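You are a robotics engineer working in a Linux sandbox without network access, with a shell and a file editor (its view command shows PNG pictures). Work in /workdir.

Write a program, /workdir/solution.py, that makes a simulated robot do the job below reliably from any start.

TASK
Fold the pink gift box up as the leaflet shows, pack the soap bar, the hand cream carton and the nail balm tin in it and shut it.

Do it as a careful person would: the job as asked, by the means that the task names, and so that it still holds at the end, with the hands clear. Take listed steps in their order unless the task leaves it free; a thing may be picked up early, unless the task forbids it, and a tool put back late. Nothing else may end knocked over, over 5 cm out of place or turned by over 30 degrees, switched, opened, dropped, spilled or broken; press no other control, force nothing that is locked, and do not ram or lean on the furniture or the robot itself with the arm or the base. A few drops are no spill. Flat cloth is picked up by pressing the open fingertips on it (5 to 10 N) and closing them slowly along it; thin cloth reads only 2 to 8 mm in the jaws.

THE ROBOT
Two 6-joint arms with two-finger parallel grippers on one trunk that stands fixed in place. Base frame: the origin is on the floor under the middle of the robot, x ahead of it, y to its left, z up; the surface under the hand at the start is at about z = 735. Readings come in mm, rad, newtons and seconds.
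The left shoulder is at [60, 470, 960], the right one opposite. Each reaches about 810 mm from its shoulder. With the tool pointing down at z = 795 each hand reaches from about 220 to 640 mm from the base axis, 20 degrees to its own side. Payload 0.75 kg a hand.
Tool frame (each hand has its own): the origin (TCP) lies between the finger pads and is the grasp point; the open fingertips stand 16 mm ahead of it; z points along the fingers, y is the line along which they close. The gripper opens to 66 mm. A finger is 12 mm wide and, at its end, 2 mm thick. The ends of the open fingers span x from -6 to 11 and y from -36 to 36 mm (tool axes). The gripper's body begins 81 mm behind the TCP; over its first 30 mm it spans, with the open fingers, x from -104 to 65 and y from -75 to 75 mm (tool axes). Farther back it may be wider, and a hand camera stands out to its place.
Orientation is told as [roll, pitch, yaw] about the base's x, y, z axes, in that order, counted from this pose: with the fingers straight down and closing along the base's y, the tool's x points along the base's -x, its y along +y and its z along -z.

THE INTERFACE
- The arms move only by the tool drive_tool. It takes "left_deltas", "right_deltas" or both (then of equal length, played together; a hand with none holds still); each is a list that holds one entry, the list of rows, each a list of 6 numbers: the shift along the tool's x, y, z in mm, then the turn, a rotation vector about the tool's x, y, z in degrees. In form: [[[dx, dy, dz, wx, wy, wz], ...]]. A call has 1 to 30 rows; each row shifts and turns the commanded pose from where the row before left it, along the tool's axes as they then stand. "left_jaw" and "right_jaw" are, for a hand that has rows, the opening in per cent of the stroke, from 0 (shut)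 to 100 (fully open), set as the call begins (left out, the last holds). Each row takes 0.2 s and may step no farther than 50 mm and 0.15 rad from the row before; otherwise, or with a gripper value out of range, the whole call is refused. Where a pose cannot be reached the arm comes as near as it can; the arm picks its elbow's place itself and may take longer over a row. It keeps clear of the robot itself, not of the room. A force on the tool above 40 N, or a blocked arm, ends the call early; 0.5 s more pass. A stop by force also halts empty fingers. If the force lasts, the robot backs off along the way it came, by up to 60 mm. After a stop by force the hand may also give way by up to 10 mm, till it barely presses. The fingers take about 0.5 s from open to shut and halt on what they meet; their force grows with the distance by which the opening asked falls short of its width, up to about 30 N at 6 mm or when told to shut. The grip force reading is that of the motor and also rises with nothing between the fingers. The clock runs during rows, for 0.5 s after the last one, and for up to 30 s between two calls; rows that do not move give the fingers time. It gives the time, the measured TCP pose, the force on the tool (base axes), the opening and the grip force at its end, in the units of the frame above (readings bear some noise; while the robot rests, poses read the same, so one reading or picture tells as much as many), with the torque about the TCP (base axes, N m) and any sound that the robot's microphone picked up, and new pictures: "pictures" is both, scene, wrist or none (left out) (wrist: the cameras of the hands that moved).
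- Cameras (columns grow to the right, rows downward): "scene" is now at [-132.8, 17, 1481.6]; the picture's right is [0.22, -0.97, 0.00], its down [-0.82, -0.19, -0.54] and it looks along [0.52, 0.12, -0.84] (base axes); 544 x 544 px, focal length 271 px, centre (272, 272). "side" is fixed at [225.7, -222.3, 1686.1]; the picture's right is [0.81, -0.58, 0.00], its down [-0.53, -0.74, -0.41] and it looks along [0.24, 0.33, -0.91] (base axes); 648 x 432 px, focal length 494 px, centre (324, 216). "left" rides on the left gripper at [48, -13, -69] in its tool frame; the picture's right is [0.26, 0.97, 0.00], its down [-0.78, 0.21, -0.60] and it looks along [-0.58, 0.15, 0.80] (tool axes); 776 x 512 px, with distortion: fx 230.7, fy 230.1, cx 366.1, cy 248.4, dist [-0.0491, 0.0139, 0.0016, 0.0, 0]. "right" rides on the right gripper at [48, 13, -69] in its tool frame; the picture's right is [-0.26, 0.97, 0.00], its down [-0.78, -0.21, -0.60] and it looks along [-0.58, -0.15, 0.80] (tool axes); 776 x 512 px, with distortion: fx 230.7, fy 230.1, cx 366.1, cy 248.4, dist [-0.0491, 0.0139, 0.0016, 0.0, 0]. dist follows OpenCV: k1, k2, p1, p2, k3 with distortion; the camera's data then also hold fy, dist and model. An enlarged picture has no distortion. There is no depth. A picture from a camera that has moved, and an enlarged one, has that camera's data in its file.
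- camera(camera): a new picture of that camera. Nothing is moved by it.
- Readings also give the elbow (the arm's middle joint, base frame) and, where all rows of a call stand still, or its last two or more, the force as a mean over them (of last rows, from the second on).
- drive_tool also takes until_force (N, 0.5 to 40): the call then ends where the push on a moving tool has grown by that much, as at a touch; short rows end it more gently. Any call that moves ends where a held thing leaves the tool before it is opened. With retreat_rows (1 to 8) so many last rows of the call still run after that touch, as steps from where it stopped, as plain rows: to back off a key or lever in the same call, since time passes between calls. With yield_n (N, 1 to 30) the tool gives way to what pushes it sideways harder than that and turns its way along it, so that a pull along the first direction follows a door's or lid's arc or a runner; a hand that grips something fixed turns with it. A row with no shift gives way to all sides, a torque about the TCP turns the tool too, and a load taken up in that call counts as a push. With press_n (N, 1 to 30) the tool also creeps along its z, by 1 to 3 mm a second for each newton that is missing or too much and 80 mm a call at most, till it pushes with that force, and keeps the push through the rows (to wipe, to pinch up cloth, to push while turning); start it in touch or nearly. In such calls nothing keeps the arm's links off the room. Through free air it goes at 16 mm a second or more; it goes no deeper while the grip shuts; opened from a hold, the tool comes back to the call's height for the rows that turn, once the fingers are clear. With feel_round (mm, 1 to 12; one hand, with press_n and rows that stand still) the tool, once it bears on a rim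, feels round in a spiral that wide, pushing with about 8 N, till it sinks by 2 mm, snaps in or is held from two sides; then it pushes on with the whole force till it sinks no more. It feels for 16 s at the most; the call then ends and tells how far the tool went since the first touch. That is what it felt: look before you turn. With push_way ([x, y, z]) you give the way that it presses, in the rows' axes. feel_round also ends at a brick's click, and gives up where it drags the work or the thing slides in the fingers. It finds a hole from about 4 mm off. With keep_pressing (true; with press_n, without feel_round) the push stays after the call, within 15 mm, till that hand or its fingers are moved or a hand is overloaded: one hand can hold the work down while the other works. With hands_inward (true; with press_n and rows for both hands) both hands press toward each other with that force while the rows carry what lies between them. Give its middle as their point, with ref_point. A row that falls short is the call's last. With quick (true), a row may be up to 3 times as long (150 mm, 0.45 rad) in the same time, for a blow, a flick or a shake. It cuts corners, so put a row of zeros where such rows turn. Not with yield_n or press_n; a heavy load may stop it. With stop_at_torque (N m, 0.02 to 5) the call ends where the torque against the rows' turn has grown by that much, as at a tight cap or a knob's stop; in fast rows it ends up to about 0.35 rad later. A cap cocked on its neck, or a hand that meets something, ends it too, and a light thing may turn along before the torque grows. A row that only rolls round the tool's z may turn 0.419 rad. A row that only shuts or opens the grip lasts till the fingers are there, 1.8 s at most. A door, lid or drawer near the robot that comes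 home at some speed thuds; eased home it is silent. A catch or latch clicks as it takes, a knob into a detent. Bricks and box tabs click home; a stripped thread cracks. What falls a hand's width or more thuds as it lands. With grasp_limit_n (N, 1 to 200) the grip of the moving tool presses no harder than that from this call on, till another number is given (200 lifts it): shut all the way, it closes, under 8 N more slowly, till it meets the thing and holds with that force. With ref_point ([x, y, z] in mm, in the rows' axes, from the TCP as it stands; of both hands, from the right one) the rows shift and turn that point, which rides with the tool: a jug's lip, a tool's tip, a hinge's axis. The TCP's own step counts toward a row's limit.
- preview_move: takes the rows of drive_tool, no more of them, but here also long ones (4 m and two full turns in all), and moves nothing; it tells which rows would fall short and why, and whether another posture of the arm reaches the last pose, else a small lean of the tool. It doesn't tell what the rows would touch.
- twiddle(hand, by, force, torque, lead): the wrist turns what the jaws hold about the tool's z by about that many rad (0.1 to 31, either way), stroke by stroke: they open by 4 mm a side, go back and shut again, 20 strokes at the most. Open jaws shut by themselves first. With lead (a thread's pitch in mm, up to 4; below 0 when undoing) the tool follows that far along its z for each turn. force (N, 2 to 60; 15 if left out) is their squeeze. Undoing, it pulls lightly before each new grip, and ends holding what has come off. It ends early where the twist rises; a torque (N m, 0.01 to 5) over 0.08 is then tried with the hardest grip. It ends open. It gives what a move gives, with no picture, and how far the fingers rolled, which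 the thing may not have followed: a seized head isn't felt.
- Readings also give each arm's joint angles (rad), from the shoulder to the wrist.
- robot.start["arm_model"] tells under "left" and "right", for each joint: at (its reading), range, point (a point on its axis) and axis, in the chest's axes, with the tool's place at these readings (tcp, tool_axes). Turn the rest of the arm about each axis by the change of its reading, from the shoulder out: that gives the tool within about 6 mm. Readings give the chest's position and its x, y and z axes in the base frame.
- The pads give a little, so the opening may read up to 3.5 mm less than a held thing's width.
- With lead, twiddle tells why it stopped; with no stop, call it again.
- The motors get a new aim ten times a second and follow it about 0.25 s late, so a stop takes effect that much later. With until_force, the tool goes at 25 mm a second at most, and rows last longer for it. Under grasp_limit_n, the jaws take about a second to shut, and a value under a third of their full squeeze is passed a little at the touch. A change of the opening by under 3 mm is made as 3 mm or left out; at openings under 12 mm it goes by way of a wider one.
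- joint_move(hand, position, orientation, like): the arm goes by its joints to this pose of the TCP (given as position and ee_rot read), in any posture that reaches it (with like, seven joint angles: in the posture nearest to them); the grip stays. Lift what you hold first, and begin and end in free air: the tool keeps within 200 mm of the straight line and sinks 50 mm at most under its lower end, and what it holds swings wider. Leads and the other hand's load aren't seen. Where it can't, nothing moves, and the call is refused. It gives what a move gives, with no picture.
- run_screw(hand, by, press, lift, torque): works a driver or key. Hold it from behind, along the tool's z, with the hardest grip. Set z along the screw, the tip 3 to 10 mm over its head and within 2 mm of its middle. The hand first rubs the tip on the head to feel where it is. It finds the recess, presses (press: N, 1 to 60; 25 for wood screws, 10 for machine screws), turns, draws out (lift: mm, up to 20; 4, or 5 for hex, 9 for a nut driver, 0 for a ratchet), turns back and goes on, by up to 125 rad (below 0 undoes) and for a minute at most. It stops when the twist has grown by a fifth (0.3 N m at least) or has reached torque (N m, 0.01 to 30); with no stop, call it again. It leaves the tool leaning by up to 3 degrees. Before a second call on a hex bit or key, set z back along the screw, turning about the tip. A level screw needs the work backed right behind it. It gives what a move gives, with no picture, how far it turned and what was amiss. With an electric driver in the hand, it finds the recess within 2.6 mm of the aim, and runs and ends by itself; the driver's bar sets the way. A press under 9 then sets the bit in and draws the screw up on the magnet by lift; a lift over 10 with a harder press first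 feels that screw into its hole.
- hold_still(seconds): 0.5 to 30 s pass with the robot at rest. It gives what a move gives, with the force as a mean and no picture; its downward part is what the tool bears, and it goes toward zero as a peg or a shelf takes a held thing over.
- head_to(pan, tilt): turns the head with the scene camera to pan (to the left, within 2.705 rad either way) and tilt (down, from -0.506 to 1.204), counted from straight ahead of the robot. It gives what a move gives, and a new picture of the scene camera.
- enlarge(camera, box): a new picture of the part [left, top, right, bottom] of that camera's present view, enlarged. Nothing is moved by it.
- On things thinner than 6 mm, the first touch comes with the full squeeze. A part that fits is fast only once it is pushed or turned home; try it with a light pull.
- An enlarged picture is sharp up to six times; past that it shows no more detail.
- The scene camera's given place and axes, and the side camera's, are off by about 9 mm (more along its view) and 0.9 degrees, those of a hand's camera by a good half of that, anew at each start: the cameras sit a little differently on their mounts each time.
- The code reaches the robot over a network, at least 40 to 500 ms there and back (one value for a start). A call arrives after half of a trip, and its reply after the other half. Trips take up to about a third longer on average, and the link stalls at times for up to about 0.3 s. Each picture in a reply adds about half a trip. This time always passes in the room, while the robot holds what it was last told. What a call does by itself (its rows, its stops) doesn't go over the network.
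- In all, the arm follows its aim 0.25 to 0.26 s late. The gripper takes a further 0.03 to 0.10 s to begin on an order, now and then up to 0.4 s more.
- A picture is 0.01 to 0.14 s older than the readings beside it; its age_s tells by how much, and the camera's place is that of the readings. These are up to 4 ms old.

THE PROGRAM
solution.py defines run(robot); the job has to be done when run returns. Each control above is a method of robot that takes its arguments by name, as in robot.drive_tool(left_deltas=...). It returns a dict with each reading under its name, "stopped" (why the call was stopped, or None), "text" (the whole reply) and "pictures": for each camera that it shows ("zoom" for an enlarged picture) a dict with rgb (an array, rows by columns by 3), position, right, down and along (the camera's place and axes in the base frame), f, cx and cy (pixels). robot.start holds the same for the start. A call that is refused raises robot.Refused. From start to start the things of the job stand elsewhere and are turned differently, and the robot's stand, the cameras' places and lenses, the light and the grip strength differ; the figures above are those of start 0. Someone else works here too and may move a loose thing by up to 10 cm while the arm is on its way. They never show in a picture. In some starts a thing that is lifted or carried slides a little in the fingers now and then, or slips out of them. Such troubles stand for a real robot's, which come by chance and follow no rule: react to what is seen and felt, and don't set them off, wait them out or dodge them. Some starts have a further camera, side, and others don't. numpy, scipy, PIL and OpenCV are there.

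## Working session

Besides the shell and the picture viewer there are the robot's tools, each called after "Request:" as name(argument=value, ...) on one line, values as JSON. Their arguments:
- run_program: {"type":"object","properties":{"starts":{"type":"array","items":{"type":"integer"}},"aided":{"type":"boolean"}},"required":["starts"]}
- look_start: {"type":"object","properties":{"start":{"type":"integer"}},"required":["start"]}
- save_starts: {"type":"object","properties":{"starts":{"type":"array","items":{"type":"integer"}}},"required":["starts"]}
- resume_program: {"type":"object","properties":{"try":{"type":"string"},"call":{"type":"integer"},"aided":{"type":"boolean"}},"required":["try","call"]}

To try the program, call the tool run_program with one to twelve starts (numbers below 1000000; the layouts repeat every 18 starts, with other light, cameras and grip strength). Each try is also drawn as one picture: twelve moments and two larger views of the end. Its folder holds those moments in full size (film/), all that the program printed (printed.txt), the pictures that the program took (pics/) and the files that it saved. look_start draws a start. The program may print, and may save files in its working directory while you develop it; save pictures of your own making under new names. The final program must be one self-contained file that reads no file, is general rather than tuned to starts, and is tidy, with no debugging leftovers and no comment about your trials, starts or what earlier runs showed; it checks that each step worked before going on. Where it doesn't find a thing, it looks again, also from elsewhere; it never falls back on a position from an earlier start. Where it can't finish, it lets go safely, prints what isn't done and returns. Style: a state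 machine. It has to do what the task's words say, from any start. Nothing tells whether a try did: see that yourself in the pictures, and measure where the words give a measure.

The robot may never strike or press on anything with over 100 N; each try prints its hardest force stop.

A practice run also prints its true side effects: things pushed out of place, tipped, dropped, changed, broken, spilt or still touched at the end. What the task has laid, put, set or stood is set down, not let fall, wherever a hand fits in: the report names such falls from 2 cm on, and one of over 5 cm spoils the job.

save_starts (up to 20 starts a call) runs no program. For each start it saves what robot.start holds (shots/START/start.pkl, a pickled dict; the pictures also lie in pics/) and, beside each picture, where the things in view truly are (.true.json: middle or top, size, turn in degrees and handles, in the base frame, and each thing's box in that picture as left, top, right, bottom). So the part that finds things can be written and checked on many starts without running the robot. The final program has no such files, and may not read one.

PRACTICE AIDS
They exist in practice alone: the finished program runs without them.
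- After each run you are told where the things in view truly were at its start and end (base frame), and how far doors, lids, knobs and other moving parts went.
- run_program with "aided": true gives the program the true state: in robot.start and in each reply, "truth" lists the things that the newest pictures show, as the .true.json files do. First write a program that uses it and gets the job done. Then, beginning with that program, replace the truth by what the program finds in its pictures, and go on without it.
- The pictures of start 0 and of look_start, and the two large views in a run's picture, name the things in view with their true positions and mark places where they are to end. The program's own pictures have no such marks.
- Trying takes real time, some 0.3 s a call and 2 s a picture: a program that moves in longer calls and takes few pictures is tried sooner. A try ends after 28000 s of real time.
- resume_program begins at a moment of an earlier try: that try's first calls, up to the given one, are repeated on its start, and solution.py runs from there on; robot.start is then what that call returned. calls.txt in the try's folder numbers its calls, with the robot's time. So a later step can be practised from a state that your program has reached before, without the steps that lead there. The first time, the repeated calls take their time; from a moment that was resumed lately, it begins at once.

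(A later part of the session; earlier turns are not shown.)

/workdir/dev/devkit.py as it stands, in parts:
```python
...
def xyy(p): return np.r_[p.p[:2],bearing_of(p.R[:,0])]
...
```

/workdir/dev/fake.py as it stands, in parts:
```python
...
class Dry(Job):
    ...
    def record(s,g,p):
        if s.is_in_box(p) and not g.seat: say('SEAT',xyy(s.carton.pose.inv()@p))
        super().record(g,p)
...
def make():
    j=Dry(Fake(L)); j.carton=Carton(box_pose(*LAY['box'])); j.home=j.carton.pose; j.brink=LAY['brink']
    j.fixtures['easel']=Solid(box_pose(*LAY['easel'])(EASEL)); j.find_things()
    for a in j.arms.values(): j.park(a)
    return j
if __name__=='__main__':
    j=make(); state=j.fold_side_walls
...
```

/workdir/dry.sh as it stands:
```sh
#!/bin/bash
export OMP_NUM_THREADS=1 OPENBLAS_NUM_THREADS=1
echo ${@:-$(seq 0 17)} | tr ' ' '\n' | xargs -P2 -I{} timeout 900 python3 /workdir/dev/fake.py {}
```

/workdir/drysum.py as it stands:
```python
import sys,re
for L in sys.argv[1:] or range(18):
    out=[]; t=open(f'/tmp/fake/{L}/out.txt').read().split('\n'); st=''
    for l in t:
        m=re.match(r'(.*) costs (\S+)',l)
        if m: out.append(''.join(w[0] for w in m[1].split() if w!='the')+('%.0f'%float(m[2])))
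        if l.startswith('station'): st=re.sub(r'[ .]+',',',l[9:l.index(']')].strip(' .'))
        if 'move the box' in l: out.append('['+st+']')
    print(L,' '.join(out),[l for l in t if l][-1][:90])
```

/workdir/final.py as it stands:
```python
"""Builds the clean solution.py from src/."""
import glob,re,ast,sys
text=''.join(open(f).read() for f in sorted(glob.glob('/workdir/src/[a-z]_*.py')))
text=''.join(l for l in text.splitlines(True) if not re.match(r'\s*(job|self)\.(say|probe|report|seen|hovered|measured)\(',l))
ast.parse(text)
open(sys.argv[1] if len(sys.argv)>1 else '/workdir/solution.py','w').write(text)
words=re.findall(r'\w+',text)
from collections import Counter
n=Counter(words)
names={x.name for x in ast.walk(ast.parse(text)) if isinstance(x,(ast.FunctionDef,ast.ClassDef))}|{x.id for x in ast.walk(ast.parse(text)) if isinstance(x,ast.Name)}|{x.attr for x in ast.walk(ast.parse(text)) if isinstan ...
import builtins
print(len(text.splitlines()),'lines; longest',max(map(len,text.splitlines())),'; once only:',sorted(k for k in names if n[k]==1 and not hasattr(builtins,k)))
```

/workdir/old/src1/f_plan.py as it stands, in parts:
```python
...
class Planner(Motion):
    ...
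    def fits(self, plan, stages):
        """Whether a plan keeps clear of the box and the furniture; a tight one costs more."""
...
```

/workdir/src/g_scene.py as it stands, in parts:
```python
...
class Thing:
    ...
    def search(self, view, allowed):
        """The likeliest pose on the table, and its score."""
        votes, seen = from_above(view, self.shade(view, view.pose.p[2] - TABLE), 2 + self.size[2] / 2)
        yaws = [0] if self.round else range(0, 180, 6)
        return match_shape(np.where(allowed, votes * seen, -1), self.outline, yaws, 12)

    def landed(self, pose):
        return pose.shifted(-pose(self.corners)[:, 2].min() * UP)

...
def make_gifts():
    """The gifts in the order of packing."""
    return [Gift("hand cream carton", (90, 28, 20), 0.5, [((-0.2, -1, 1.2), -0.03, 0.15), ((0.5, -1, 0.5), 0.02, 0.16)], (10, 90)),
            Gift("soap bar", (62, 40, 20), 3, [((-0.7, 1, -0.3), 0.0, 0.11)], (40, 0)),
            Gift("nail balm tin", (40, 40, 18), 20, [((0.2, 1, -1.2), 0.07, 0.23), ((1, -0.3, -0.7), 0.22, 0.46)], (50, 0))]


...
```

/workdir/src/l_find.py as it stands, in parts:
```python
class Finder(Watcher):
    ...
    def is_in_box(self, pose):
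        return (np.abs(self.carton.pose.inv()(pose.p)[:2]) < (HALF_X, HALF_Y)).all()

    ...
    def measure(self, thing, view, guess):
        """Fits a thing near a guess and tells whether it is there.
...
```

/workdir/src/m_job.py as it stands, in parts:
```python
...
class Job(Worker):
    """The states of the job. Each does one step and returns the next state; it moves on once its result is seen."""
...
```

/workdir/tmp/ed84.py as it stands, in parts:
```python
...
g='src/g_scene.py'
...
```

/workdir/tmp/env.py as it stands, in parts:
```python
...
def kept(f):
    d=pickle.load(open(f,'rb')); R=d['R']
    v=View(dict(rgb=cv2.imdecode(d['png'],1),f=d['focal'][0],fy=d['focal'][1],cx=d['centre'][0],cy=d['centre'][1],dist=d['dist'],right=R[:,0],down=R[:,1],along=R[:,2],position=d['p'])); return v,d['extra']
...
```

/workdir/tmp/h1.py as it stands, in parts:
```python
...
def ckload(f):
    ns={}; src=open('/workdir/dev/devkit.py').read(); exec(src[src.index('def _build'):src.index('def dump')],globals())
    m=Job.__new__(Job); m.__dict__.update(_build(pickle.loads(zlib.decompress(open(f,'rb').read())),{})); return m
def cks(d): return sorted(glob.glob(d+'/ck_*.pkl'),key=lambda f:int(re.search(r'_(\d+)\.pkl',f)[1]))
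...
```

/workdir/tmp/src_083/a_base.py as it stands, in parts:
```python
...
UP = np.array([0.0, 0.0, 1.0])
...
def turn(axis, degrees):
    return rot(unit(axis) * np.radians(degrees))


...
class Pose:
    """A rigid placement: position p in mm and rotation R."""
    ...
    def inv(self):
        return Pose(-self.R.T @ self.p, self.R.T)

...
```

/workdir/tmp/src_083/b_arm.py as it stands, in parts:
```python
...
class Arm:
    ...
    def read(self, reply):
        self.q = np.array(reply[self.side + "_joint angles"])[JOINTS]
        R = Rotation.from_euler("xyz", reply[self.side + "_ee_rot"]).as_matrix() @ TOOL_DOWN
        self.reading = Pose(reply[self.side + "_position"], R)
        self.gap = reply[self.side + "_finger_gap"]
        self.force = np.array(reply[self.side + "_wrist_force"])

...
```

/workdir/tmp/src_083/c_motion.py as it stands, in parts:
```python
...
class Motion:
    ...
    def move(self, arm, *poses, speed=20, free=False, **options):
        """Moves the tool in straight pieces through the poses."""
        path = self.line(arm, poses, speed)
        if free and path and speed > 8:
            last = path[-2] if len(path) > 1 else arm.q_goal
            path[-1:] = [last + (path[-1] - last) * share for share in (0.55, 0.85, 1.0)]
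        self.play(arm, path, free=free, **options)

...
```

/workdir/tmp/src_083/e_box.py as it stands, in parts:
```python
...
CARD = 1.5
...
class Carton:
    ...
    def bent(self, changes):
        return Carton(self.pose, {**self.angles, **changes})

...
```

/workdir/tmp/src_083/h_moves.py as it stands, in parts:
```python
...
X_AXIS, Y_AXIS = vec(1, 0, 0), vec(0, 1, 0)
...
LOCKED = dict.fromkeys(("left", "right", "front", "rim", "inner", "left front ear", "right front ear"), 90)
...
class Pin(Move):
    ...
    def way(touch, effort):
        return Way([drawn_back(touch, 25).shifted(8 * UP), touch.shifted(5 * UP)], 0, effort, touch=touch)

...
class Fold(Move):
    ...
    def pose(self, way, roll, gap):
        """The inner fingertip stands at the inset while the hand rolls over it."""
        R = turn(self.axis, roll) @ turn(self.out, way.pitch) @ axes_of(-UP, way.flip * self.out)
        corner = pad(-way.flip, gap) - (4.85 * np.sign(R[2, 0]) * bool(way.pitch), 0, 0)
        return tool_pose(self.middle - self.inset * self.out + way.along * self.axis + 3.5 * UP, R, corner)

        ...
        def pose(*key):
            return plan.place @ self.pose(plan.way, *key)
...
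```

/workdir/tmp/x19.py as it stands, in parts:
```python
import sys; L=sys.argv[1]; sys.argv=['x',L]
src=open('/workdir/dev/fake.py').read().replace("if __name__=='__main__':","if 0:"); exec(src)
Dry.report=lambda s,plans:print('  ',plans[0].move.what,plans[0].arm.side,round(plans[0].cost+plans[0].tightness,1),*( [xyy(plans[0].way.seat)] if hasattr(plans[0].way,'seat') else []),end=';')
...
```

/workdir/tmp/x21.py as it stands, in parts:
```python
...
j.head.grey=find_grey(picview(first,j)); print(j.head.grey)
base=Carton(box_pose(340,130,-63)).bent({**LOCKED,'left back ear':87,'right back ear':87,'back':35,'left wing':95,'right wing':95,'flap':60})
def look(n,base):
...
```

```bash
cd /workdir; cat > tmp/x22.py <<'EOF'
import sys; L=sys.argv[1]; sys.argv=['x',L]
src=open('/workdir/dev/fake.py').read().replace("if __name__=='__main__':","if 0:"); exec(src)
Dry.report=lambda s,plans:print(' ',plans[0].move.what[:13],plans[0].arm.side[0],round(plans[0].cost+plans[0].tightness,1),*( [xyy(plans[0].way.seat),plans[0].move.pick.way.pitch] if hasattr(plans[0].way,'seat') else []),end=';')
for name in('front','x17','x25','x1'):
    j=make(); j.carton=j.carton.bent({**LOCKED,'left back ear':87,'right back ear':87,'back':45,'left wing':95,'right wing':95,'flap':62})
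    c,s=j.gifts[:2]
    if name=='front': j.record(c,j.carton.pose@Pose((8,-30,CARD),turn(UP,89))@c.landed(Pose(R=turn(Y_AXIS,42))))
    else: j.record(c,j.carton.pose@Pose((int(name[1:]),2,CARD),turn(UP,88)))
    if name in('x17','x25'): j.record(s,j.carton.pose@Pose((-38,12,CARD)))
    st=j.pack_gifts; print(L,name,end=':')
    try:
        for _ in range(8):
            st=st()
            if st!=j.pack_gifts: break
    except Trouble as e: print('TROUBLE',e)
    print()
EOF
export OMP_NUM_THREADS=1 OPENBLAS_NUM_THREADS=1; time (echo 6 15 2 11 | tr ' ' '\n' | xargs -P2 -I{} sh -c 'python3 tmp/x22.py {} > tmp/x22_{}.txt 2>&1'); cat tmp/x22_*.txt | cut -c1-260
```

```text
11 front:  pack the hand l 0.0 [ 10.   2. -90.] 8;  move the box l 0.4;  pack the soap r 2.5 [-40.   2.   0.] 12;  pack the nail r 2.7 [ 50.   2. 180.] 0;
11 x17:  move the box l 0.0;  pack the nail r 6.1 [ 54.   2. 180.] 0;
11 x25:  pack the hand l 15.9 [ 18.   2. -90.] -4;  move the box l 0.0;  pack the nail r 10.1 [ 54.   2. 180.] 0;
11 x1:  move the box l 0.0;  pack the soap r 25.4 [-46.  14.   0.] 12;  pack the nail r 0.2 [50.  2.  0.] 0;
15 front:  pack the hand l 0.0 [ 10.   2. -90.] 8;  move the box l 0.0;  pack the soap r 4.3 [-40.  14. 180.] 0;  pack the nail r 1.1 [50.  2.  0.] 24;
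15 x17:  pack the nail l 7.9 [54.  2.  0.] -36;
15 x25:  pack the hand l 15.9 [18.  2. 90.] -4;  pack the nail l 11.8 [54.  2.  0.] -36;
15 x1:  move the box l 0.0;  pack the soap r 27.5 [-46.  14. 180.] 0;  pack the nail r 1.1 [50.  2.  0.] 24;
2 front:  pack the hand l 0.6 [10.  2. 90.] 16;  pack the soap r 0.7 [-40.   2.   0.] 0;  pack the nail r 0.0 [ 50.   2. 180.] 0;
2 x17:  pack the nail r 5.8 [ 54.   2. 180.] 0;
2 x25:  pack the hand l 15.9 [18.  2. 90.] -4;  pack the nail r 9.8 [ 54.   2. 180.] 0;
2 x1:  pack the soap r 25.4 [-46.  14.   0.] 0;  pack the nail r 0.0 [ 50.   2. 180.] 0;
6 front:  pack the hand l 0.0 [ 10.   2. -90.] 8;  pack the soap r 5.4 [-40.   2.   0.] 36;  pack the nail r 3.9 [50.  2.  0.] 32;
6 x17:  move the box l 0.0;  pack the nail r 7.6 [ 54.   2. 180.] 32;
6 x25:  pack the hand l 15.9 [ 18.   2. -90.] -4;  move the box l 0.0;  pack the nail r 10.6 [ 54.   2. 180.] 32;
6 x1:  move the box l 0.0;  pack the soap r 24.4 [-46.  14.   0.] 36;  pack the nail r 1.2 [ 50.   2. 180.] 32;
real	1m6.453s
user	1m56.095s
sys	0m0.498s
```

```bash
cd /workdir; cat > tmp/x23.py <<'EOF'
from x14 import *
n=0
def show(s,g,view,guess,fits):
    global n; n+=1
    if len(fits)>=9:
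        sh,st,p=max(fits,key=lambda f:f[0]); print(f[-30:],g.name[:4],'flat %.2f'%fits[0][0],'prop %.2f'%max(x[0] for x in fits[-8:]),xyy(s.carton.pose.inv()@p),round(np.degrees(np.arcsin(p.R[2,0]))),view.size[0])
Job.measured=show
for d in sorted(glob.glob('/workdir/runs/07[016]_start*'))[int(sys.argv[1])::2]:
    C={int(re.search(r'_(\d+)\.pkl',c)[1]):c for c in cks(d)}
    for f in sorted(glob.glob(d+'/gift_*.pkl')):
        v,e=kept(f)
        if e['laden'] or e['name_'][:4] not in('hand','soap'): continue
        k=int(f[-8:-4]); j=ckload(C[min(C,key=lambda c:abs(c-k))]); guess=Pose(*e['guess'])
        if not j.is_in_box(guess) or v.size[0]>600: continue
        v.grey=j.head.grey; g=[g for g in make_gifts() if g.name==e['name_']][0]; j.measure(g,v,guess)
print(n)
EOF
export OMP_NUM_THREADS=1 OPENBLAS_NUM_THREADS=1; time (echo 0 1 | tr ' ' '\n' | xargs -P2 -I{} python3 tmp/x23.py {})
```

```text
runs/070_start71/gift_0936.pkl soap flat 0.38 prop 0.26 [-39.1   2.3   1.1] 0 544
runs/070_start71/gift_0959.pkl hand flat 0.56 prop 0.43 [  9.8   4.4 -88.9] 0 544
runs/070_start71/gift_0960.pkl soap flat 0.41 prop 0.30 [-39.    2.2   1. ] 0 544
runs/070_start71/gift_1009.pkl hand flat 0.54 prop 0.48 [  9.5   4.2 -89. ] 0 544
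runs/070_start71/gift_1010.pkl soap flat 0.39 prop 0.30 [-39.    2.1   1.1] 0 544
runs/070_start71/gift_1047.pkl hand flat 0.51 prop 0.42 [  9.4   5.  -87.9] 0 544
runs/070_start71/gift_1048.pkl soap flat 0.36 prop 0.22 [-43.8  -0.5   1.1] 0 544
runs/070_start71/gift_1097.pkl hand flat 0.52 prop 0.45 [  9.4   4.5 -87.9] 0 544
runs/070_start71/gift_1098.pkl soap flat 0.35 prop 0.24 [-43.6  -0.5   1.2] 0 544
runs/070_start75/gift_0942.pkl hand flat 0.59 prop 0.51 [12.2  1.8 91.1] 0 544
runs/070_start75/gift_0960.pkl soap flat 0.58 prop 0.50 [-45.4  -0.2   0.1] 0 544
runs/071_start95/gift_0782.pkl soap flat 0.59 prop 0.55 [-40.6   1.4  -0. ] 0 544
runs/071_start95/gift_0806.pkl soap flat 0.56 prop 0.53 [-40.7   1.3   0. ] 0 544
71
runs/070_start72/gift_0861.pkl soap flat 0.39 prop 0.35 [-40.    0.6   1.1] 0 544
runs/070_start72/gift_0885.pkl soap flat 0.44 prop 0.35 [-39.9   0.4   1.1] 0 544
runs/070_start76/gift_0903.pkl soap flat 0.55 prop 0.50 [ -39.2    3.4 -179.9] 0 544
runs/070_start76/gift_0937.pkl soap flat 0.56 prop 0.51 [ -39.4    3.3 -179.9] 0 544
runs/070_start78/gift_0908.pkl hand flat 0.43 prop 0.50 [ 9.4  5.8 90.9] 1 544
runs/071_start82/gift_0838.pkl hand flat 0.56 prop 0.50 [ 11.    2.2 -90.9] 0 544
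runs/071_start86/gift_0823.pkl soap flat 0.41 prop 0.36 [ 39.9   2.2 179.3] 0 544
runs/071_start86/gift_0847.pkl soap flat 0.41 prop 0.38 [ 39.9   2.2 179.4] 0 544
runs/071_start86/gift_0872.pkl soap flat 0.40 prop 0.38 [ 39.5   2.6 179.1] 0 544
runs/071_start86/gift_0886.pkl soap flat 0.46 prop 0.50 [  39.7    1.  -179.6] 2 544
runs/071_start91/gift_1140.pkl soap flat 0.54 prop 0.36 [ -31.6    3.6 -179.9] 0 544
84
real	0m20.607s
user	0m27.498s
sys	0m0.785s
```

```bash
cd /workdir; time ./dry.sh > tmp/dry.log 2>&1; tail -3 tmp/dry.log; python3 drysum.py > tmp/dry_after.txt; sed 's/^\([0-9]*\) .*sbu/\1 /' tmp/dry_after.txt; echo; sed 's/^\([0-9]*\) .*sbu/\1 /; s/DONE.*//' tmp/dry_before.txt
```

```text
0 1 phcc1 psb8 [315,44,-60] psb1 pnbt0 slinf [387,108,-44] sl4 DONE 468 1172.2 37.9
1 1 phccinf [363,44,-60] phcc0 psb4 pnbt0 sl7 [387,108,-44] sl4 DONE 475 1211.4 47.4
2 0 phcc0 psb0 pnbt1 slinf [339,76,-60] sl6 DONE 468 1185.6 40.2
3 2 phcc0 psb0 pnbt1 slinf [339,12,-44] sl5 DONE 461 1158.4 40.1
4 1 phcc2 psb6 pnbt3 sl5 DONE 461 1162.6 32.8
5 0 phcc1 psb0 pnbt2 slinf [339,76,-60] sl6 DONE 461 1169.8 41.1
6 1 phcc4 psb6 pnbt4 sl6 DONE 475 1201.4 37.5
7 1 phcc0 psb3 pnbtinf [315,108,-76] pnbt1 slinf [363,172,-44] sl4 DONE 468 1179.4 61.8
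8 0 phcc0 psb0 pnbt2 slinf [339,204,-44] sl7 DONE 483 1213.0 52.9
9 0 phcc3 psb4 pnbtinf [339,-20,-44] pnbt0 sl6 DONE 468 1176.2 26.2
10 3 phcc0 psb1 pnbt0 slinf [363,-20,-28] sl5 DONE 447 1132.4 25.4
11 1 phccinf [339,76,-12] phcc1 psb21 [339,44,4] psb2 pnbt3 slinf [363,140,-44] sl4 DONE 475 1209.0 46.3
12 1 phcc2 psb21 [291,172,-76] psb2 pnbtinf [291,108,-76] pnbt2 slinf [387,140,-44] sl4 DONE 489 1243.6 43.8
13 0 phcc0 psbinf [291,76,-76] psb1 pnbt0 slinf [363,140,-44] sl4 DONE 490 1240.2 39.5
14 0 phcc0 psb0 pnbt0 slinf [315,-20,-140] sl5 DONE 475 1217.0 31.3
15 0 phccinf [339,108,-44] phcc2 psb23 [291,108,-76] psb5 pnbt0 slinf [363,172,-44] sl4 DONE 475 1200.6 68.5
16 0 phccinf [315,140,-44] phcc3 psb2 pnbt2 sl5 DONE 469 1170.8 57.9
17 1 phcc1 psbinf [315,76,-76] psb2 pnbt0 slinf [387,140,-44] sl4 DONE 461 1154.0 37.7

0 1 phcc1 psb8 [315,44,-60] psb1 pnbt0 slinf [387,108,-44] sl4 
1 1 phccinf [363,44,-60] phcc0 psb4 pnbt0 sl7 [387,108,-44] sl4 
2 0 phcc0 psb1 pnbt0 slinf [339,76,-60] sl6 
3 2 phcc0 psb0 pnbt0 slinf [339,12,-44] sl5 
4 1 phcc1 psb6 pnbt3 sl5 
5 0 phcc1 psb2 pnbt0 slinf [339,76,-60] sl6 
6 1 phcc3 psb6 pnbt4 sl6 
7 1 phcc0 psb3 pnbtinf [315,108,-76] pnbt1 slinf [363,172,-44] sl4 
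8 0 phcc0 psb0 pnbt2 slinf [339,204,-44] sl7 
9 0 phcc2 psb13 [339,12,-60] psb1 pnbt0 sl7 [387,108,-44] sl4 
10 3 phcc0 psb1 pnbt0 slinf [363,-20,-28] sl5 
11 1 phccinf [315,76,4] phcc0 psb21 [315,76,-60] psb0 pnbt6 slinf [363,140,-44] sl4 
12 1 phcc2 psb10 [291,172,-76] psb2 pnbtinf [291,108,-76] pnbt2 slinf [387,140,-44] sl4 
13 phcc0 psbinf psb1 pnbt0 phcc17 phcc1 psb0 pnbt1 SEAT [50.  2. -0.]
14 0 phcc0 psb0 pnbt0 slinf [315,-20,-140] sl5 
15 0 phccinf [339,140,-44] phcc5 psbinf [291,140,-92] psb9 [291,76,-76] psb2 pnbt0 slinf [363,172,-44] sl4 
16 0 phccinf [315,140,-60] phcc4 psb1 pnbt1 slinf [363,172,-44] sl4 
17 1 phcc1 psbinf [315,76,-76] psb2 pnbt0 slinf [387,140,-44] sl4 
real	7m0.471s
user	12m42.758s
sys	0m10.207s
```

```bash
cd /workdir; python3 final.py; python3 -m py_compile solution.py && wc -l solution.py; diff tmp/solution_083.py solution.py | grep '^>' | cut -c1-150; awk 'length>132' solution.py | wc -l; cp solution.py tmp/solution_084.py; rm -rf tmp/src_084; cp -r src tmp/src_084; python3 -c "import solution; print('ok')"
```

```text
2505 lines; longest 133 ; once only: ['__call__', '__matmul__', 'run']
2505 solution.py
> LYING, PROPPED, HELD = vec(20, 20, 0, 0, 0, 20), vec(20, 20, 0, 0, 5, 20), vec(20, 1, 0.2, 0, 0.6, 0.3)
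>     def landed(self, pose):
>         return pose.shifted(-pose(self.corners)[:, 2].min() * UP)
> 
>     def fit_propped(self, view, guess, carton, tilt):
>         """Fits it with one end propped up, starting from the middle of its tint."""
>         middle = guess(self.landed(Pose(R=turn(Y_AXIS, tilt)))(self.size[2] / 2 * UP))
>         steps = np.array(list(product(range(-72, 73, 3), range(-72, 73, 3), [0])))
>         tinted = view.sample(self.shade(view, np.linalg.norm(middle - view.pose.p)), view.project(middle + steps)) > 0
>         return self.fit(view, guess.shifted(steps[tinted].sum(0) / max(1, tinted.sum())), PROPPED, carton, tilt)
> 
>     def fit(self, view, start, freedom=LYING, carton=None, tilt=0):
>             pose = tool_pose(middle + x[:3] * freedom[:3], rot(x[3:6] * freedom[3:] / 30) @ turn(Y_AXIS, tilt), middle)
>             return start @ (self.landed(pose) if tilt else pose)
>     def astray(self, seat):
>         """What it costs that a seat is off the slot."""
>         off = ((abs(seat.p[0]) - self.slot[0]) / 2) ** 2 + ((seat.p[1] - 2) / 25) ** 2 \
>             + 40 * sind(bearing_of(seat.R[:, 0]) - self.slot[1]) ** 2
>         return 24 * off / (off + 16)
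> 
> FREE_SPACE = np.array([(-73, -46, 0), (73, 52, 42)])  # what the lid, its wings and its flap leave free
> WAY_IN = vec(0, 11, CARD)  # far from the front wall, toward the gap between the back ears
> def overreach(gift, seat):
>     corners = seat(gift.corners)
>     return np.abs(corners - np.clip(corners, *FREE_SPACE)).max()
> 
> 
> def free_seats(gift, packed):
>     """The poses on the box's floor that have room for a gift, each with its cost."""
>     body, others = panel_points(gift.outline) + GRASP_HEIGHT * UP, [Solid(other.seat(other.corners)) for other in packed]
>     for x, y, yaw in product(range(-58, 59, 2), (-22, -10, 2, 14, 26), range(0, 360, 90)):
>         seat = Pose((x, y, CARD), turn(UP, yaw))
>         over, gap = overreach(gift, seat), min((other.distance(seat(body)) for other in others), default=FAR)
>         if over < 4.5 and gap > 0.5:
>             yield seat, gift.astray(seat) + over ** 2 / 2 + 2 * max(0, 3.5 - gap) ** 2
> 
> 
>             hover = pose.shifted((HEIGHT + 18) * UP @ gift.pose.R) if gift.seat else drawn_back(pose, 25).shifted(28 * UP)
>         """Lowers a gift from a plan's first pose to its last, lets it go and rises again."""
>         arm, gift, (hover, *detour, seat) = plan.arm, plan.move.gift, plan.poses
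>         halt = seat.shifted((12 if detour else 26) * UP)
>         job.move(arm, hover, *detour, halt, speed=8)
>         job.settle(arm, halt, tries=2)
>         for (seat, cost), pitch in product(free_seats(gift, packed), pitches):
>             tilt, pose = abs(pitch - pick.way.pitch), seat @ grasp_pose(pitch)
>             high = (HEIGHT + 16 + gift.size[0] / 2 * sind(tilt)) * UP
>             shifts = [high] if packed else [WAY_IN - seat.p + high, WAY_IN - seat.p + 18 * UP]
>             ways.append(Way([*map(pose.shifted, shifts), pose], gift.size[1] + 8, cost + (tilt / 20) ** 2, seat=seat))
>         stages = [Stage(inside_points(box, packed))] * len(ways[0].poses)
>         super().__init__("pack the " + gift.name, ways, stages, sides=[pick.arm.side])
>         """Fits a thing near a guess and tells whether it is there.
> 
>         One that may have fallen may lie on its side, and one in the box may lean on a wall."""
>         def fit(stance, yaw, tilt=0):
>             start = self.grounded(thing, guess) @ Pose(R=turn(UP, yaw))
>             pose, share = thing.fit_propped(view, start, self.carton, tilt) if tilt else thing.fit(view, start, carton=self.carton)
>             return share - 0.1 * (stance != before or tilt != 0), stance, pose
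>         if fits[0][0] < 0.6 and self.is_in_box(guess) and not thing.round:
>             fits += [fit(0, yaw, tilt) for yaw, tilt in product((-20, 20), (-45, -25, 25, 45))]
>         return bool(gift.seat) and (overreach(gift, gift.seat) < 5.5 or self.tries["shift the " + gift.name] > 2)
> 
>     def beside(self, gift):
>         return [other for other in self.gifts if other.seat and other is not gift]
>         if not any(free_seats(gift, self.beside(gift))):
>             gift = max(self.beside(gift), key=lambda other: other.astray(other.seat))
>         packed = self.beside(gift)
1
ok
```

Request:
run_program(starts=[124,125,126,127,128,129,130,131,132,133])

```text
start 124: the program ran to its end; ended at 2613 s after 1456 calls; force stops 0; side effects: none; picture: runs/084_start124/film.png
truly, at the start (base frame, mm): pink gift box middle [316.0, 256.0, 736.0], turned -66.0 degrees; soap bar middle [522.0, 39.0, 749.0], turned -71.0 degrees; pink gift box inside top [317.0, 256.0, 737.0], turned -66.0 degrees; hand cream carton middle [585.0, -36.0, 749.0], turned 11.0 degrees; nail balm tin middle [609.0, 59.0, 748.0], turned -77.0 degrees; pink gift box right side middle [361.0, 153.0, 736.0], turned to -0.0 degrees (shut 90.0, open 0.0); pink gift box back wall middle [394.0, 290.0, 736.0], turned to -0.0 degrees (shut 90.0, open 0.0); pink gift box right back ear middle [439.0, 188.0, 736.0], turned to 0.0 degrees (shut 90.0, open 0.0); pink gift box front wall middle [237.0, 221.0, 736.0], turned to -0.0 degrees (shut 90.0, open 0.0); pink gift box right front ear middle [282.0, 119.0, 736.0], turned to -0.0 degrees (shut 90.0, open 0.0); pink gift box wall top middle [211.0, 210.0, 736.0], turned to -0.0 degrees (shut 90.0, open 0.0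); pink gift box lid middle [470.0, 323.0, 736.0], turned to -0.0 degrees (shut 90.0, open 0.0); pink gift box right lid wing middle [513.0, 231.0, 736.0], turned to 0.0 degrees (shut 90.0, open 0.0); pink gift box left side middle [271.0, 358.0, 736.0], turned to -0.0 degrees (shut 90.0, open 0.0); pink gift box inner wall middle [186.0, 199.0, 736.0], turned to -0.0 degrees (shut 90.0, open 0.0); pink gift box left back ear middle [349.0, 392.0, 736.0], turned to 0.0 degrees (shut 90.0, open 0.0)
truly, at the end (base frame, mm): pink gift box middle [330.0, 97.0, 736.0], turned -46.0 degrees; soap bar middle [303.0, 130.0, 747.0], turned -48.0 degrees; pink gift box inside top [331.0, 98.0, 737.0], turned -46.0 degrees; hand cream carton middle [341.0, 92.0, 747.0], turned 43.0 degrees; nail balm tin middle [366.0, 66.0, 746.0], turned -81.0 degrees; pink gift box left back ear middle [332.0, 179.0, 762.0], turned to 89.5 degrees (shut 90.0, open 0.0); pink gift box left lid wing middle [276.0, 157.0, 769.0], turned to 95.0 degrees (shut 90.0, open 0.0); gift box leaflet middle [601.0, 528.0, 868.0], turned -40.0 degrees; pink gift box left side middle [271.0, 159.0, 762.0], turned to 89.4 degrees (shut 90.0, open 0.0); pink gift box back wall middle [374.0, 139.0, 762.0], turned to 87.7 degrees (shut 90.0, open 0.0); pink gift box lid middle [334.0, 101.0, 788.0], turned to 92.3 degrees (shut 90.0, open 0.0); pink gift box left front ear middle [250.0, 99.0, 762.0], turned to 89.6 degrees (shut 90.0, open 0.0); pink gift box right back ear middle [412.0, 95.0, 761.0], turned to 89.5 degrees (shut 90.0, open 0.0); pink gift box wall top middle [289.0, 57.0, 788.0], turned to 89.9 degrees (shut 90.0, open 0.0); pink gift box lid flap middle [293.0, 62.0, 766.0], turned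 to 87.5 degrees (shut 90.0, open 0.0); pink gift box inner wall middle [291.0, 59.0, 762.0], turned to 89.3 degrees (shut 90.0, open 0.0)
truly, parts that move: pink gift box right side turns from 90 (shut) to 0 (open) degrees: -0 at the start, -0 to 145.3 on the way, 90.6 at the end; pink gift box back wall turns from 90 (shut) to 0 (open) degrees: -0 at the start, -1.4 to 90.5 on the way, 87.7 at the end; pink gift box right back ear turns from 90 (shut) to 0 (open) degrees: 0 at the start, -9.5 to 148 on the way, 89.5 at the end; pink gift box front wall turns from 90 (shut) to 0 (open) degrees: -0 at the start, -0.9 to 91.2 on the way, 89.5 at the end; pink gift box right front ear turns from 90 (shut) to 0 (open) degrees: -0 at the start, -9.2 to 147.9 on the way, 89.6 at the end; pink gift box wall top turns from 90 (shut) to 0 (open) degrees: -0 at the start, -0.2 to 98.6 on the way, 89.9 at the end; pink gift box lid turns from 90 (shut) to 0 (open) degrees: -0 at the start, -0.2 to 92.7 on the way, 92.3 at the end; pink gift box right lid wing turns from 90 (shut) to 0 (open) degrees: 0 at the start, 0 to 160 on the way, 95.5 at the end
The box is folded, packed and shut.

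start 125: the program ran to its end; ended at 2259 s after 1085 calls; force stops 1, the hardest at 41 N; side effects: none; picture: runs/084_start125/film.png
truly, at the start (base frame, mm): pink gift box middle [334.0, 167.0, 736.0], turned -51.0 degrees; soap bar middle [587.0, -135.0, 749.0], turned 80.0 degrees; pink gift box inside top [335.0, 168.0, 737.0], turned -51.0 degrees; hand cream carton middle [569.0, -38.0, 749.0], turned 162.0 degrees; nail balm tin middle [501.0, -110.0, 748.0], turned 74.0 degrees; pink gift box back wall middle [401.0, 221.0, 736.0], turned to -0.0 degrees (shut 90.0, open 0.0); pink gift box left back ear middle [330.0, 307.0, 736.0], turned to 0.0 degrees (shut 90.0, open 0.0); pink gift box left side middle [264.0, 254.0, 736.0], turned to -0.0 degrees (shut 90.0, open 0.0); gift goods tray middle [554.0, -88.0, 739.0], turned 74.0 degrees; pink gift box lid middle [465.0, 272.0, 736.0], turned to -0.0 degrees (shut 90.0, open 0.0); pink gift box right front ear middle [337.0, 26.0, 736.0], turned to -0.0 degrees (shut 90.0, open 0.0); pink gift box front wall middle [268.0, 113.0, 736.0], turned to -0.0 degrees (shut 90.0, open 0.0); pink gift box right back ear middle [471.0, 133.0, 736.0], turned to 0.0 degrees (shut 90.0, open 0.0); pink gift box right side middle [405.0, 80.0, 736.0], turned to -0.0 degrees (shut 90.0, open 0.0); pink gift box left lid wing middle [404.0, 353.0, 736.0], turned to 0.0 degrees (shut 90.0, open 0.0); pink gift box left front ear middle [197.0, 199.0, 736.0], turned to -0.0 degrees (shut 90.0, open 0.0)
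truly, at the end (base frame, mm): pink gift box middle [384.0, 139.0, 736.0], turned -44.0 degrees; soap bar middle [350.0, 159.0, 747.0], turned 154.0 degrees; pink gift box inside top [385.0, 140.0, 737.0], turned -44.0 degrees; hand cream carton middle [400.0, 136.0, 747.0], turned 46.0 degrees; nail balm tin middle [417.0, 86.0, 746.0], turned 154.0 degrees; pink gift box left lid wing middle [383.0, 253.0, 809.0], turned to 97.1 degrees (shut 90.0, open 0.0); pink gift box lid flap middle [433.0, 189.0, 869.0], turned to 69.4 degrees (shut 90.0, open 0.0); pink gift box lid middle [454.0, 211.0, 809.0], turned to 79.0 degrees (shut 90.0, open 0.0); pink gift box left back ear middle [377.0, 217.0, 762.0], turned to 103.6 degrees (shut 90.0, open 0.0); pink gift box left side middle [322.0, 200.0, 762.0], turned to 88.7 degrees (shut 90.0, open 0.0); gift box leaflet middle [622.0, 390.0, 868.0], turned -51.0 degrees; pink gift box back wall middle [443.0, 200.0, 745.0], turned to 19.9 degrees (shut 90.0, open 0.0); pink gift box left front ear middle [303.0, 138.0, 762.0], turned to 89.9 degrees (shut 90.0, open 0.0); pink gift box right lid wing middle [498.0, 141.0, 809.0], turned to 97.5 degrees (shut 90.0, open 0.0); pink gift box wall top middle [344.0, 98.0, 789.0], turned to 78.6 degrees (shut 90.0, open 0.0); pink gift box right back ear middle [462.0, 134.0, 762.0], turned to 103.6 degrees (shut 90.0, open 0.0)
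truly, parts that move: pink gift box back wall turns from 90 (shut) to 0 (open) degrees: -0 at the start, -1.8 to 90.5 on the way, 19.9 at the end; pink gift box left back ear turns from 90 (shut) to 0 (open) degrees: 0 at the start, -30.7 to 172 on the way, 103.6 at the end; pink gift box left side turns from 90 (shut) to 0 (open) degrees: -0 at the start, -0 to 150.6 on the way, 88.7 at the end; pink gift box lid turns from 90 (shut) to 0 (open) degrees: -0 at the start, -0.3 to 128.1 on the way, 79 at the end; pink gift box right front ear turns from 90 (shut) to 0 (open) degrees: -0 at the start, -10.6 to 148.2 on the way, 89.6 at the end; pink gift box front wall turns from 90 (shut) to 0 (open) degrees: -0 at the start, -0.1 to 90.6 on the way, 89.6 at the end; pink gift box right back ear turns from 90 (shut) to 0 (open) degrees: 0 at the start, -11.2 to 172 on the way, 103.6 at the end; pink gift box right side turns from 90 (shut) to 0 (open) degrees: -0 at the start, -0 to 146 on the way, 88.7 at the end
Not done: shutting the lid (no hand can shut the lid).

start 126: the program ran to its end; ended at 2360 s after 1021 calls; force stops 0; side effects: none; picture: runs/084_start126/film.png
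truly, at the start (base frame, mm): pink gift box middle [323.0, 90.0, 736.0], turned -52.0 degrees; soap bar middle [606.0, -127.0, 749.0], turned 80.0 degrees; pink gift box inside top [323.0, 91.0, 737.0], turned -52.0 degrees; hand cream carton middle [586.0, -31.0, 749.0], turned 162.0 degrees; nail balm tin middle [519.0, -103.0, 748.0], turned 74.0 degrees; pink gift box left back ear middle [322.0, 230.0, 736.0], turned to 0.0 degrees (shut 90.0, open 0.0); pink gift box back wall middle [390.0, 142.0, 736.0], turned to -0.0 degrees (shut 90.0, open 0.0); pink gift box left lid wing middle [396.0, 275.0, 736.0], turned to 0.0 degrees (shut 90.0, open 0.0); pink gift box lid middle [455.0, 192.0, 736.0], turned to -0.0 degrees (shut 90.0, open 0.0); pink gift box left side middle [254.0, 179.0, 736.0], turned to -0.0 degrees (shut 90.0, open 0.0); pink gift box right front ear middle [322.0, -51.0, 736.0], turned to -0.0 degrees (shut 90.0, open 0.0); pink gift box lid flap middle [517.0, 240.0, 736.0], turned to -0.0 degrees (shut 90.0, open 0.0); pink gift box right back ear middle [458.0, 53.0, 736.0], turned to 0.0 degrees (shut 90.0, open 0.0); pink gift box right lid wing middle [520.0, 114.0, 736.0], turned to 0.0 degrees (shut 90.0, open 0.0); pink gift box right side middle [391.0, 1.0, 736.0], turned to -0.0 degrees (shut 90.0, open 0.0); pink gift box left front ear middle [186.0, 126.0, 736.0], turned to -0.0 degrees (shut 90.0, open 0.0)
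truly, at the end (base frame, mm): pink gift box middle [343.0, 88.0, 736.0], turned -39.0 degrees; soap bar middle [373.0, 61.0, 747.0], turned -37.0 degrees; pink gift box inside top [344.0, 89.0, 737.0], turned -39.0 degrees; hand cream carton middle [337.0, 93.0, 747.0], turned -128.0 degrees; nail balm tin middle [301.0, 115.0, 746.0], turned -159.0 degrees; pink gift box left back ear middle [333.0, 169.0, 762.0], turned to 89.5 degrees (shut 90.0, open 0.0); pink gift box left lid wing middle [281.0, 140.0, 769.0], turned to 95.5 degrees (shut 90.0, open 0.0); pink gift box left side middle [276.0, 141.0, 762.0], turned to 90.4 degrees (shut 90.0, open 0.0); pink gift box back wall middle [381.0, 135.0, 762.0], turned to 87.7 degrees (shut 90.0, open 0.0); pink gift box lid middle [346.0, 92.0, 788.0], turned to 92.4 degrees (shut 90.0, open 0.0); pink gift box right back ear middle [424.0, 97.0, 762.0], turned to 89.5 degrees (shut 90.0, open 0.0); pink gift box left front ear middle [263.0, 78.0, 762.0], turned to 89.6 degrees (shut 90.0, open 0.0); pink gift box wall top middle [307.0, 43.0, 788.0], turned to 88.0 degrees (shut 90.0, open 0.0); gift box leaflet middle [712.0, 292.0, 868.0], turned -67.0 degrees; pink gift box lid flap middle [311.0, 48.0, 766.0], turned to 87.4 degrees (shut 90.0, open 0.0); pink gift box inner wall middle [309.0, 45.0, 763.0], turned to 91.2 degrees (shut 90.0, open 0.0)
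truly, parts that move: pink gift box left back ear turns from 90 (shut) to 0 (open) degrees: 0 at the start, -27.7 to 147.7 on the way, 89.5 at the end; pink gift box back wall turns from 90 (shut) to 0 (open) degrees: -0 at the start, -5 to 90.7 on the way, 87.7 at the end; pink gift box left lid wing turns from 90 (shut) to 0 (open) degrees: 0 at the start, 0 to 162.1 on the way, 95.5 at the end; pink gift box lid turns from 90 (shut) to 0 (open) degrees: -0 at the start, -0.1 to 92.7 on the way, 92.4 at the end; pink gift box left side turns from 90 (shut) to 0 (open) degrees: -0 at the start, -0 to 149.8 on the way, 90.4 at the end; pink gift box right front ear turns from 90 (shut) to 0 (open) degrees: -0 at the start, -17.2 to 147.2 on the way, 89.6 at the end; pink gift box lid flap turns from 90 (shut) to 0 (open) degrees: -0 at the start, -0 to 129.6 on the way, 87.4 at the end; pink gift box right back ear turns from 90 (shut) to 0 (open) degrees: 0 at the start, -17.6 to 148.4 on the way, 89.5 at the end
The box is folded, packed and shut.

start 127: the program ran to its end; ended at 2225 s after 1014 calls; force stops 0; side effects: none; picture: runs/084_start127/film.png
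truly, at the start (base frame, mm): pink gift box middle [359.0, 99.0, 736.0], turned -65.0 degrees; soap bar middle [534.0, -245.0, 749.0], turned -14.0 degrees; pink gift box inside top [360.0, 100.0, 737.0], turned -65.0 degrees; hand cream carton middle [632.0, -233.0, 749.0], turned 68.0 degrees; nail balm tin middle [565.0, -161.0, 748.0], turned -20.0 degrees; pink gift box back wall middle [437.0, 135.0, 736.0], turned to -0.0 degrees (shut 90.0, open 0.0); pink gift box right side middle [406.0, -3.0, 736.0], turned to -0.0 degrees (shut 90.0, open 0.0); pink gift box right back ear middle [483.0, 33.0, 736.0], turned to 0.0 degrees (shut 90.0, open 0.0); pink gift box front wall middle [281.0, 63.0, 736.0], turned to -0.0 degrees (shut 90.0, open 0.0); pink gift box lid middle [511.0, 170.0, 736.0], turned to -0.0 degrees (shut 90.0, open 0.0); pink gift box left side middle [312.0, 201.0, 736.0], turned to -0.0 degrees (shut 90.0, open 0.0); pink gift box left back ear middle [389.0, 236.0, 736.0], turned to 0.0 degrees (shut 90.0, open 0.0); pink gift box wall top middle [256.0, 51.0, 736.0], turned to -0.0 degrees (shut 90.0, open 0.0); pink gift box right lid wing middle [557.0, 79.0, 736.0], turned to 0.0 degrees (shut 90.0, open 0.0); pink gift box right front ear middle [328.0, -39.0, 736.0], turned to -0.0 degrees (shut 90.0, open 0.0); pink gift box left lid wing middle [471.0, 263.0, 736.0], turned to 0.0 degrees (shut 90.0, open 0.0)
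truly, at the end (base frame, mm): pink gift box middle [348.0, 100.0, 736.0], turned -46.0 degrees; soap bar middle [323.0, 126.0, 747.0], turned 134.0 degrees; pink gift box inside top [349.0, 101.0, 737.0], turned -46.0 degrees; hand cream carton middle [358.0, 92.0, 747.0], turned 42.0 degrees; nail balm tin middle [387.0, 59.0, 746.0], turned 77.0 degrees; pink gift box left back ear middle [349.0, 181.0, 761.0], turned to 89.6 degrees (shut 90.0, open 0.0); pink gift box left lid wing middle [295.0, 160.0, 766.0], turned to 96.7 degrees (shut 90.0, open 0.0); pink gift box left side middle [289.0, 162.0, 762.0], turned to 91.4 degrees (shut 90.0, open 0.0); pink gift box back wall middle [392.0, 142.0, 762.0], turned to 87.8 degrees (shut 90.0, open 0.0); pink gift box lid middle [352.0, 104.0, 785.0], turned to 95.0 degrees (shut 90.0, open 0.0); pink gift box left front ear middle [267.0, 101.0, 761.0], turned to 89.6 degrees (shut 90.0, open 0.0); pink gift box right back ear middle [429.0, 98.0, 761.0], turned to 89.6 degrees (shut 90.0, open 0.0); pink gift box wall top middle [306.0, 60.0, 788.0], turned to 88.0 degrees (shut 90.0, open 0.0); gift goods tray middle [583.0, -215.0, 739.0], turned -20.0 degrees; pink gift box lid flap middle [311.0, 65.0, 760.0], turned to 84.9 degrees (shut 90.0, open 0.0); pink gift box inner wall middle [308.0, 62.0, 763.0], turned to 91.2 degrees (shut 90.0, open 0.0)
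truly, parts that move: pink gift box back wall turns from 90 (shut) to 0 (open) degrees: -0 at the start, -5 to 90.5 on the way, 87.8 at the end; pink gift box right side turns from 90 (shut) to 0 (open) degrees: -0 at the start, -0 to 150.4 on the way, 91.5 at the end; pink gift box right back ear turns from 90 (shut) to 0 (open) degrees: 0 at the start, -23.2 to 148.4 on the way, 89.6 at the end; pink gift box front wall turns from 90 (shut) to 0 (open) degrees: -0 at the start, -0.9 to 90.3 on the way, 89.5 at the end; pink gift box lid turns from 90 (shut) to 0 (open) degrees: -0 at the start, -0.4 to 95 on the way, 95 at the end; pink gift box left side turns from 90 (shut) to 0 (open) degrees: -0 at the start, -0 to 151.4 on the way, 91.4 at the end; pink gift box left back ear turns from 90 (shut) to 0 (open) degrees: 0 at the start, -34.3 to 147.7 on the way, 89.6 at the end; pink gift box wall top turns from 90 (shut) to 0 (open) degrees: -0 at the start, -0.3 to 101.8 on the way, 88 at the end
The box is folded, packed and shut.

start 128: the program ran to its end; ended at 2204 s after 1027 calls; force stops 0; side effects: none; picture: runs/084_start128/film.png
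truly, at the start (base frame, mm): pink gift box middle [312.0, 28.0, 736.0], turned -80.0 degrees; soap bar middle [482.0, -274.0, 749.0], turned 122.0 degrees; pink gift box inside top [313.0, 28.0, 737.0], turned -80.0 degrees; hand cream carton middle [402.0, -215.0, 749.0], turned -156.0 degrees; nail balm tin middle [401.0, -314.0, 748.0], turned 116.0 degrees; pink gift box back wall middle [396.0, 43.0, 736.0], turned to -0.0 degrees (shut 90.0, open 0.0); pink gift box right side middle [332.0, -82.0, 736.0], turned to -0.0 degrees (shut 90.0, open 0.0); pink gift box right back ear middle [415.0, -67.0, 736.0], turned to 0.0 degrees (shut 90.0, open 0.0); pink gift box front wall middle [227.0, 12.0, 736.0], turned to -0.0 degrees (shut 90.0, open 0.0); pink gift box right front ear middle [247.0, -98.0, 736.0], turned to -0.0 degrees (shut 90.0, open 0.0); pink gift box lid middle [477.0, 58.0, 736.0], turned to -0.0 degrees (shut 90.0, open 0.0); pink gift box right lid wing middle [498.0, -41.0, 736.0], turned to 0.0 degrees (shut 90.0, open 0.0); pink gift box wall top middle [199.0, 7.0, 736.0], turned to -0.0 degrees (shut 90.0, open 0.0); pink gift box left side middle [291.0, 138.0, 736.0], turned to -0.0 degrees (shut 90.0, open 0.0); pink gift box left back ear middle [375.0, 153.0, 736.0], turned to 0.0 degrees (shut 90.0, open 0.0); pink gift box inner wall middle [172.0, 2.0, 736.0], turned to -0.0 degrees (shut 90.0, open 0.0)
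truly, at the end (base frame, mm): pink gift box middle [317.0, 17.0, 736.0], turned -42.0 degrees; soap bar middle [353.0, -9.0, 747.0], turned 141.0 degrees; pink gift box inside top [318.0, 17.0, 737.0], turned -42.0 degrees; hand cream carton middle [314.0, 25.0, 747.0], turned -132.0 degrees; nail balm tin middle [280.0, 48.0, 746.0], turned 43.0 degrees; gift goods tray middle [426.0, -262.0, 739.0], turned 116.0 degrees; pink gift box left back ear middle [312.0, 98.0, 761.0], turned to 89.5 degrees (shut 90.0, open 0.0); pink gift box left lid wing middle [258.0, 73.0, 766.0], turned to 93.0 degrees (shut 90.0, open 0.0); pink gift box right front ear middle [321.0, -64.0, 762.0], turned to 89.6 degrees (shut 90.0, open 0.0); pink gift box left side middle [253.0, 74.0, 762.0], turned to 90.6 degrees (shut 90.0, open 0.0); pink gift box back wall middle [357.0, 62.0, 762.0], turned to 87.8 degrees (shut 90.0, open 0.0); pink gift box wall top middle [278.0, -26.0, 788.0], turned to 88.1 degrees (shut 90.0, open 0.0); pink gift box right side middle [381.0, -41.0, 762.0], turned to 90.5 degrees (shut 90.0, open 0.0)
truly, parts that move: pink gift box back wall turns from 90 (shut) to 0 (open) degrees: -0 at the start, -2.6 to 90.5 on the way, 87.8 at the end; pink gift box right side turns from 90 (shut) to 0 (open) degrees: -0 at the start, -0 to 148.4 on the way, 90.5 at the end; pink gift box right back ear turns from 90 (shut) to 0 (open) degrees: 0 at the start, -26.2 to 148.2 on the way, 89.5 at the end; pink gift box front wall turns from 90 (shut) to 0 (open) degrees: -0 at the start, -0 to 90.5 on the way, 89.5 at the end; pink gift box right front ear turns from 90 (shut) to 0 (open) degrees: -0 at the start, -26.2 to 148 on the way, 89.6 at the end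; pink gift box lid turns from 90 (shut) to 0 (open) degrees: -0 at the start, -0.3 to 95 on the way, 95 at the end; pink gift box right lid wing turns from 90 (shut) to 0 (open) degrees: 0 at the start, 0 to 163.6 on the way, 97 at the end; pink gift box wall top turns from 90 (shut) to 0 (open) degrees: -0 at the start, -0 to 99.1 on the way, 88.1 at the end
The box is folded, packed and shut.

start 129: the program ran to its end; ended at 2150 s after 1037 calls; force stops 0; side effects: none; picture: runs/084_start129/film.png
truly, at the start (base frame, mm): pink gift box middle [337.0, 20.0, 736.0], turned -51.0 degrees; soap bar middle [641.0, -215.0, 749.0], turned 122.0 degrees; pink gift box inside top [338.0, 20.0, 737.0], turned -51.0 degrees; hand cream carton middle [562.0, -156.0, 749.0], turned -156.0 degrees; nail balm tin middle [561.0, -255.0, 748.0], turned 116.0 degrees; pink gift box front wall middle [270.0, -34.0, 736.0], turned to -0.0 degrees (shut 90.0, open 0.0); pink gift box left side middle [267.0, 107.0, 736.0], turned to -0.0 degrees (shut 90.0, open 0.0); pink gift box wall top middle [248.0, -52.0, 736.0], turned to -0.0 degrees (shut 90.0, open 0.0); pink gift box left front ear middle [200.0, 53.0, 736.0], turned to -0.0 degrees (shut 90.0, open 0.0); pink gift box inner wall middle [226.0, -69.0, 736.0], turned to -0.0 degrees (shut 90.0, open 0.0); pink gift box back wall middle [404.0, 73.0, 736.0], turned to -0.0 degrees (shut 90.0, open 0.0); pink gift box left back ear middle [334.0, 160.0, 736.0], turned to 0.0 degrees (shut 90.0, open 0.0); pink gift box right side middle [407.0, -68.0, 736.0], turned to -0.0 degrees (shut 90.0, open 0.0); pink gift box right front ear middle [340.0, -122.0, 736.0], turned to -0.0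 degrees (shut 90.0, open 0.0); pink gift box right back ear middle [473.0, -14.0, 736.0], turned to 0.0 degrees (shut 90.0, open 0.0); pink gift box lid middle [468.0, 125.0, 736.0], turned to -0.0 degrees (shut 90.0, open 0.0)
truly, at the end (base frame, mm): pink gift box middle [337.0, 13.0, 736.0], turned -44.0 degrees; soap bar middle [369.0, -14.0, 747.0], turned 137.0 degrees; pink gift box inside top [338.0, 14.0, 737.0], turned -44.0 degrees; hand cream carton middle [331.0, 20.0, 747.0], turned -134.0 degrees; nail balm tin middle [301.0, 49.0, 746.0], turned 41.0 degrees; pink gift box left back ear middle [335.0, 94.0, 761.0], turned to 89.5 degrees (shut 90.0, open 0.0); gift box leaflet middle [677.0, 320.0, 868.0], turned -53.0 degrees; gift goods tray middle [585.0, -202.0, 739.0], turned 116.0 degrees; pink gift box right front ear middle [338.0, -68.0, 762.0], turned to 89.6 degrees (shut 90.0, open 0.0); pink gift box left lid wing middle [280.0, 70.0, 769.0], turned to 95.1 degrees (shut 90.0, open 0.0); pink gift box left side middle [275.0, 72.0, 762.0], turned to 90.5 degrees (shut 90.0, open 0.0); pink gift box back wall middle [379.0, 57.0, 762.0], turned to 87.7 degrees (shut 90.0, open 0.0); pink gift box wall top middle [297.0, -29.0, 788.0], turned to 88.4 degrees (shut 90.0, open 0.0); pink gift box right side middle [399.0, -46.0, 762.0], turned to 90.3 degrees (shut 90.0, open 0.0); pink gift box right lid wing middle [397.0, -41.0, 769.0], turned to 94.6 degrees (shut 90.0, open 0.0)
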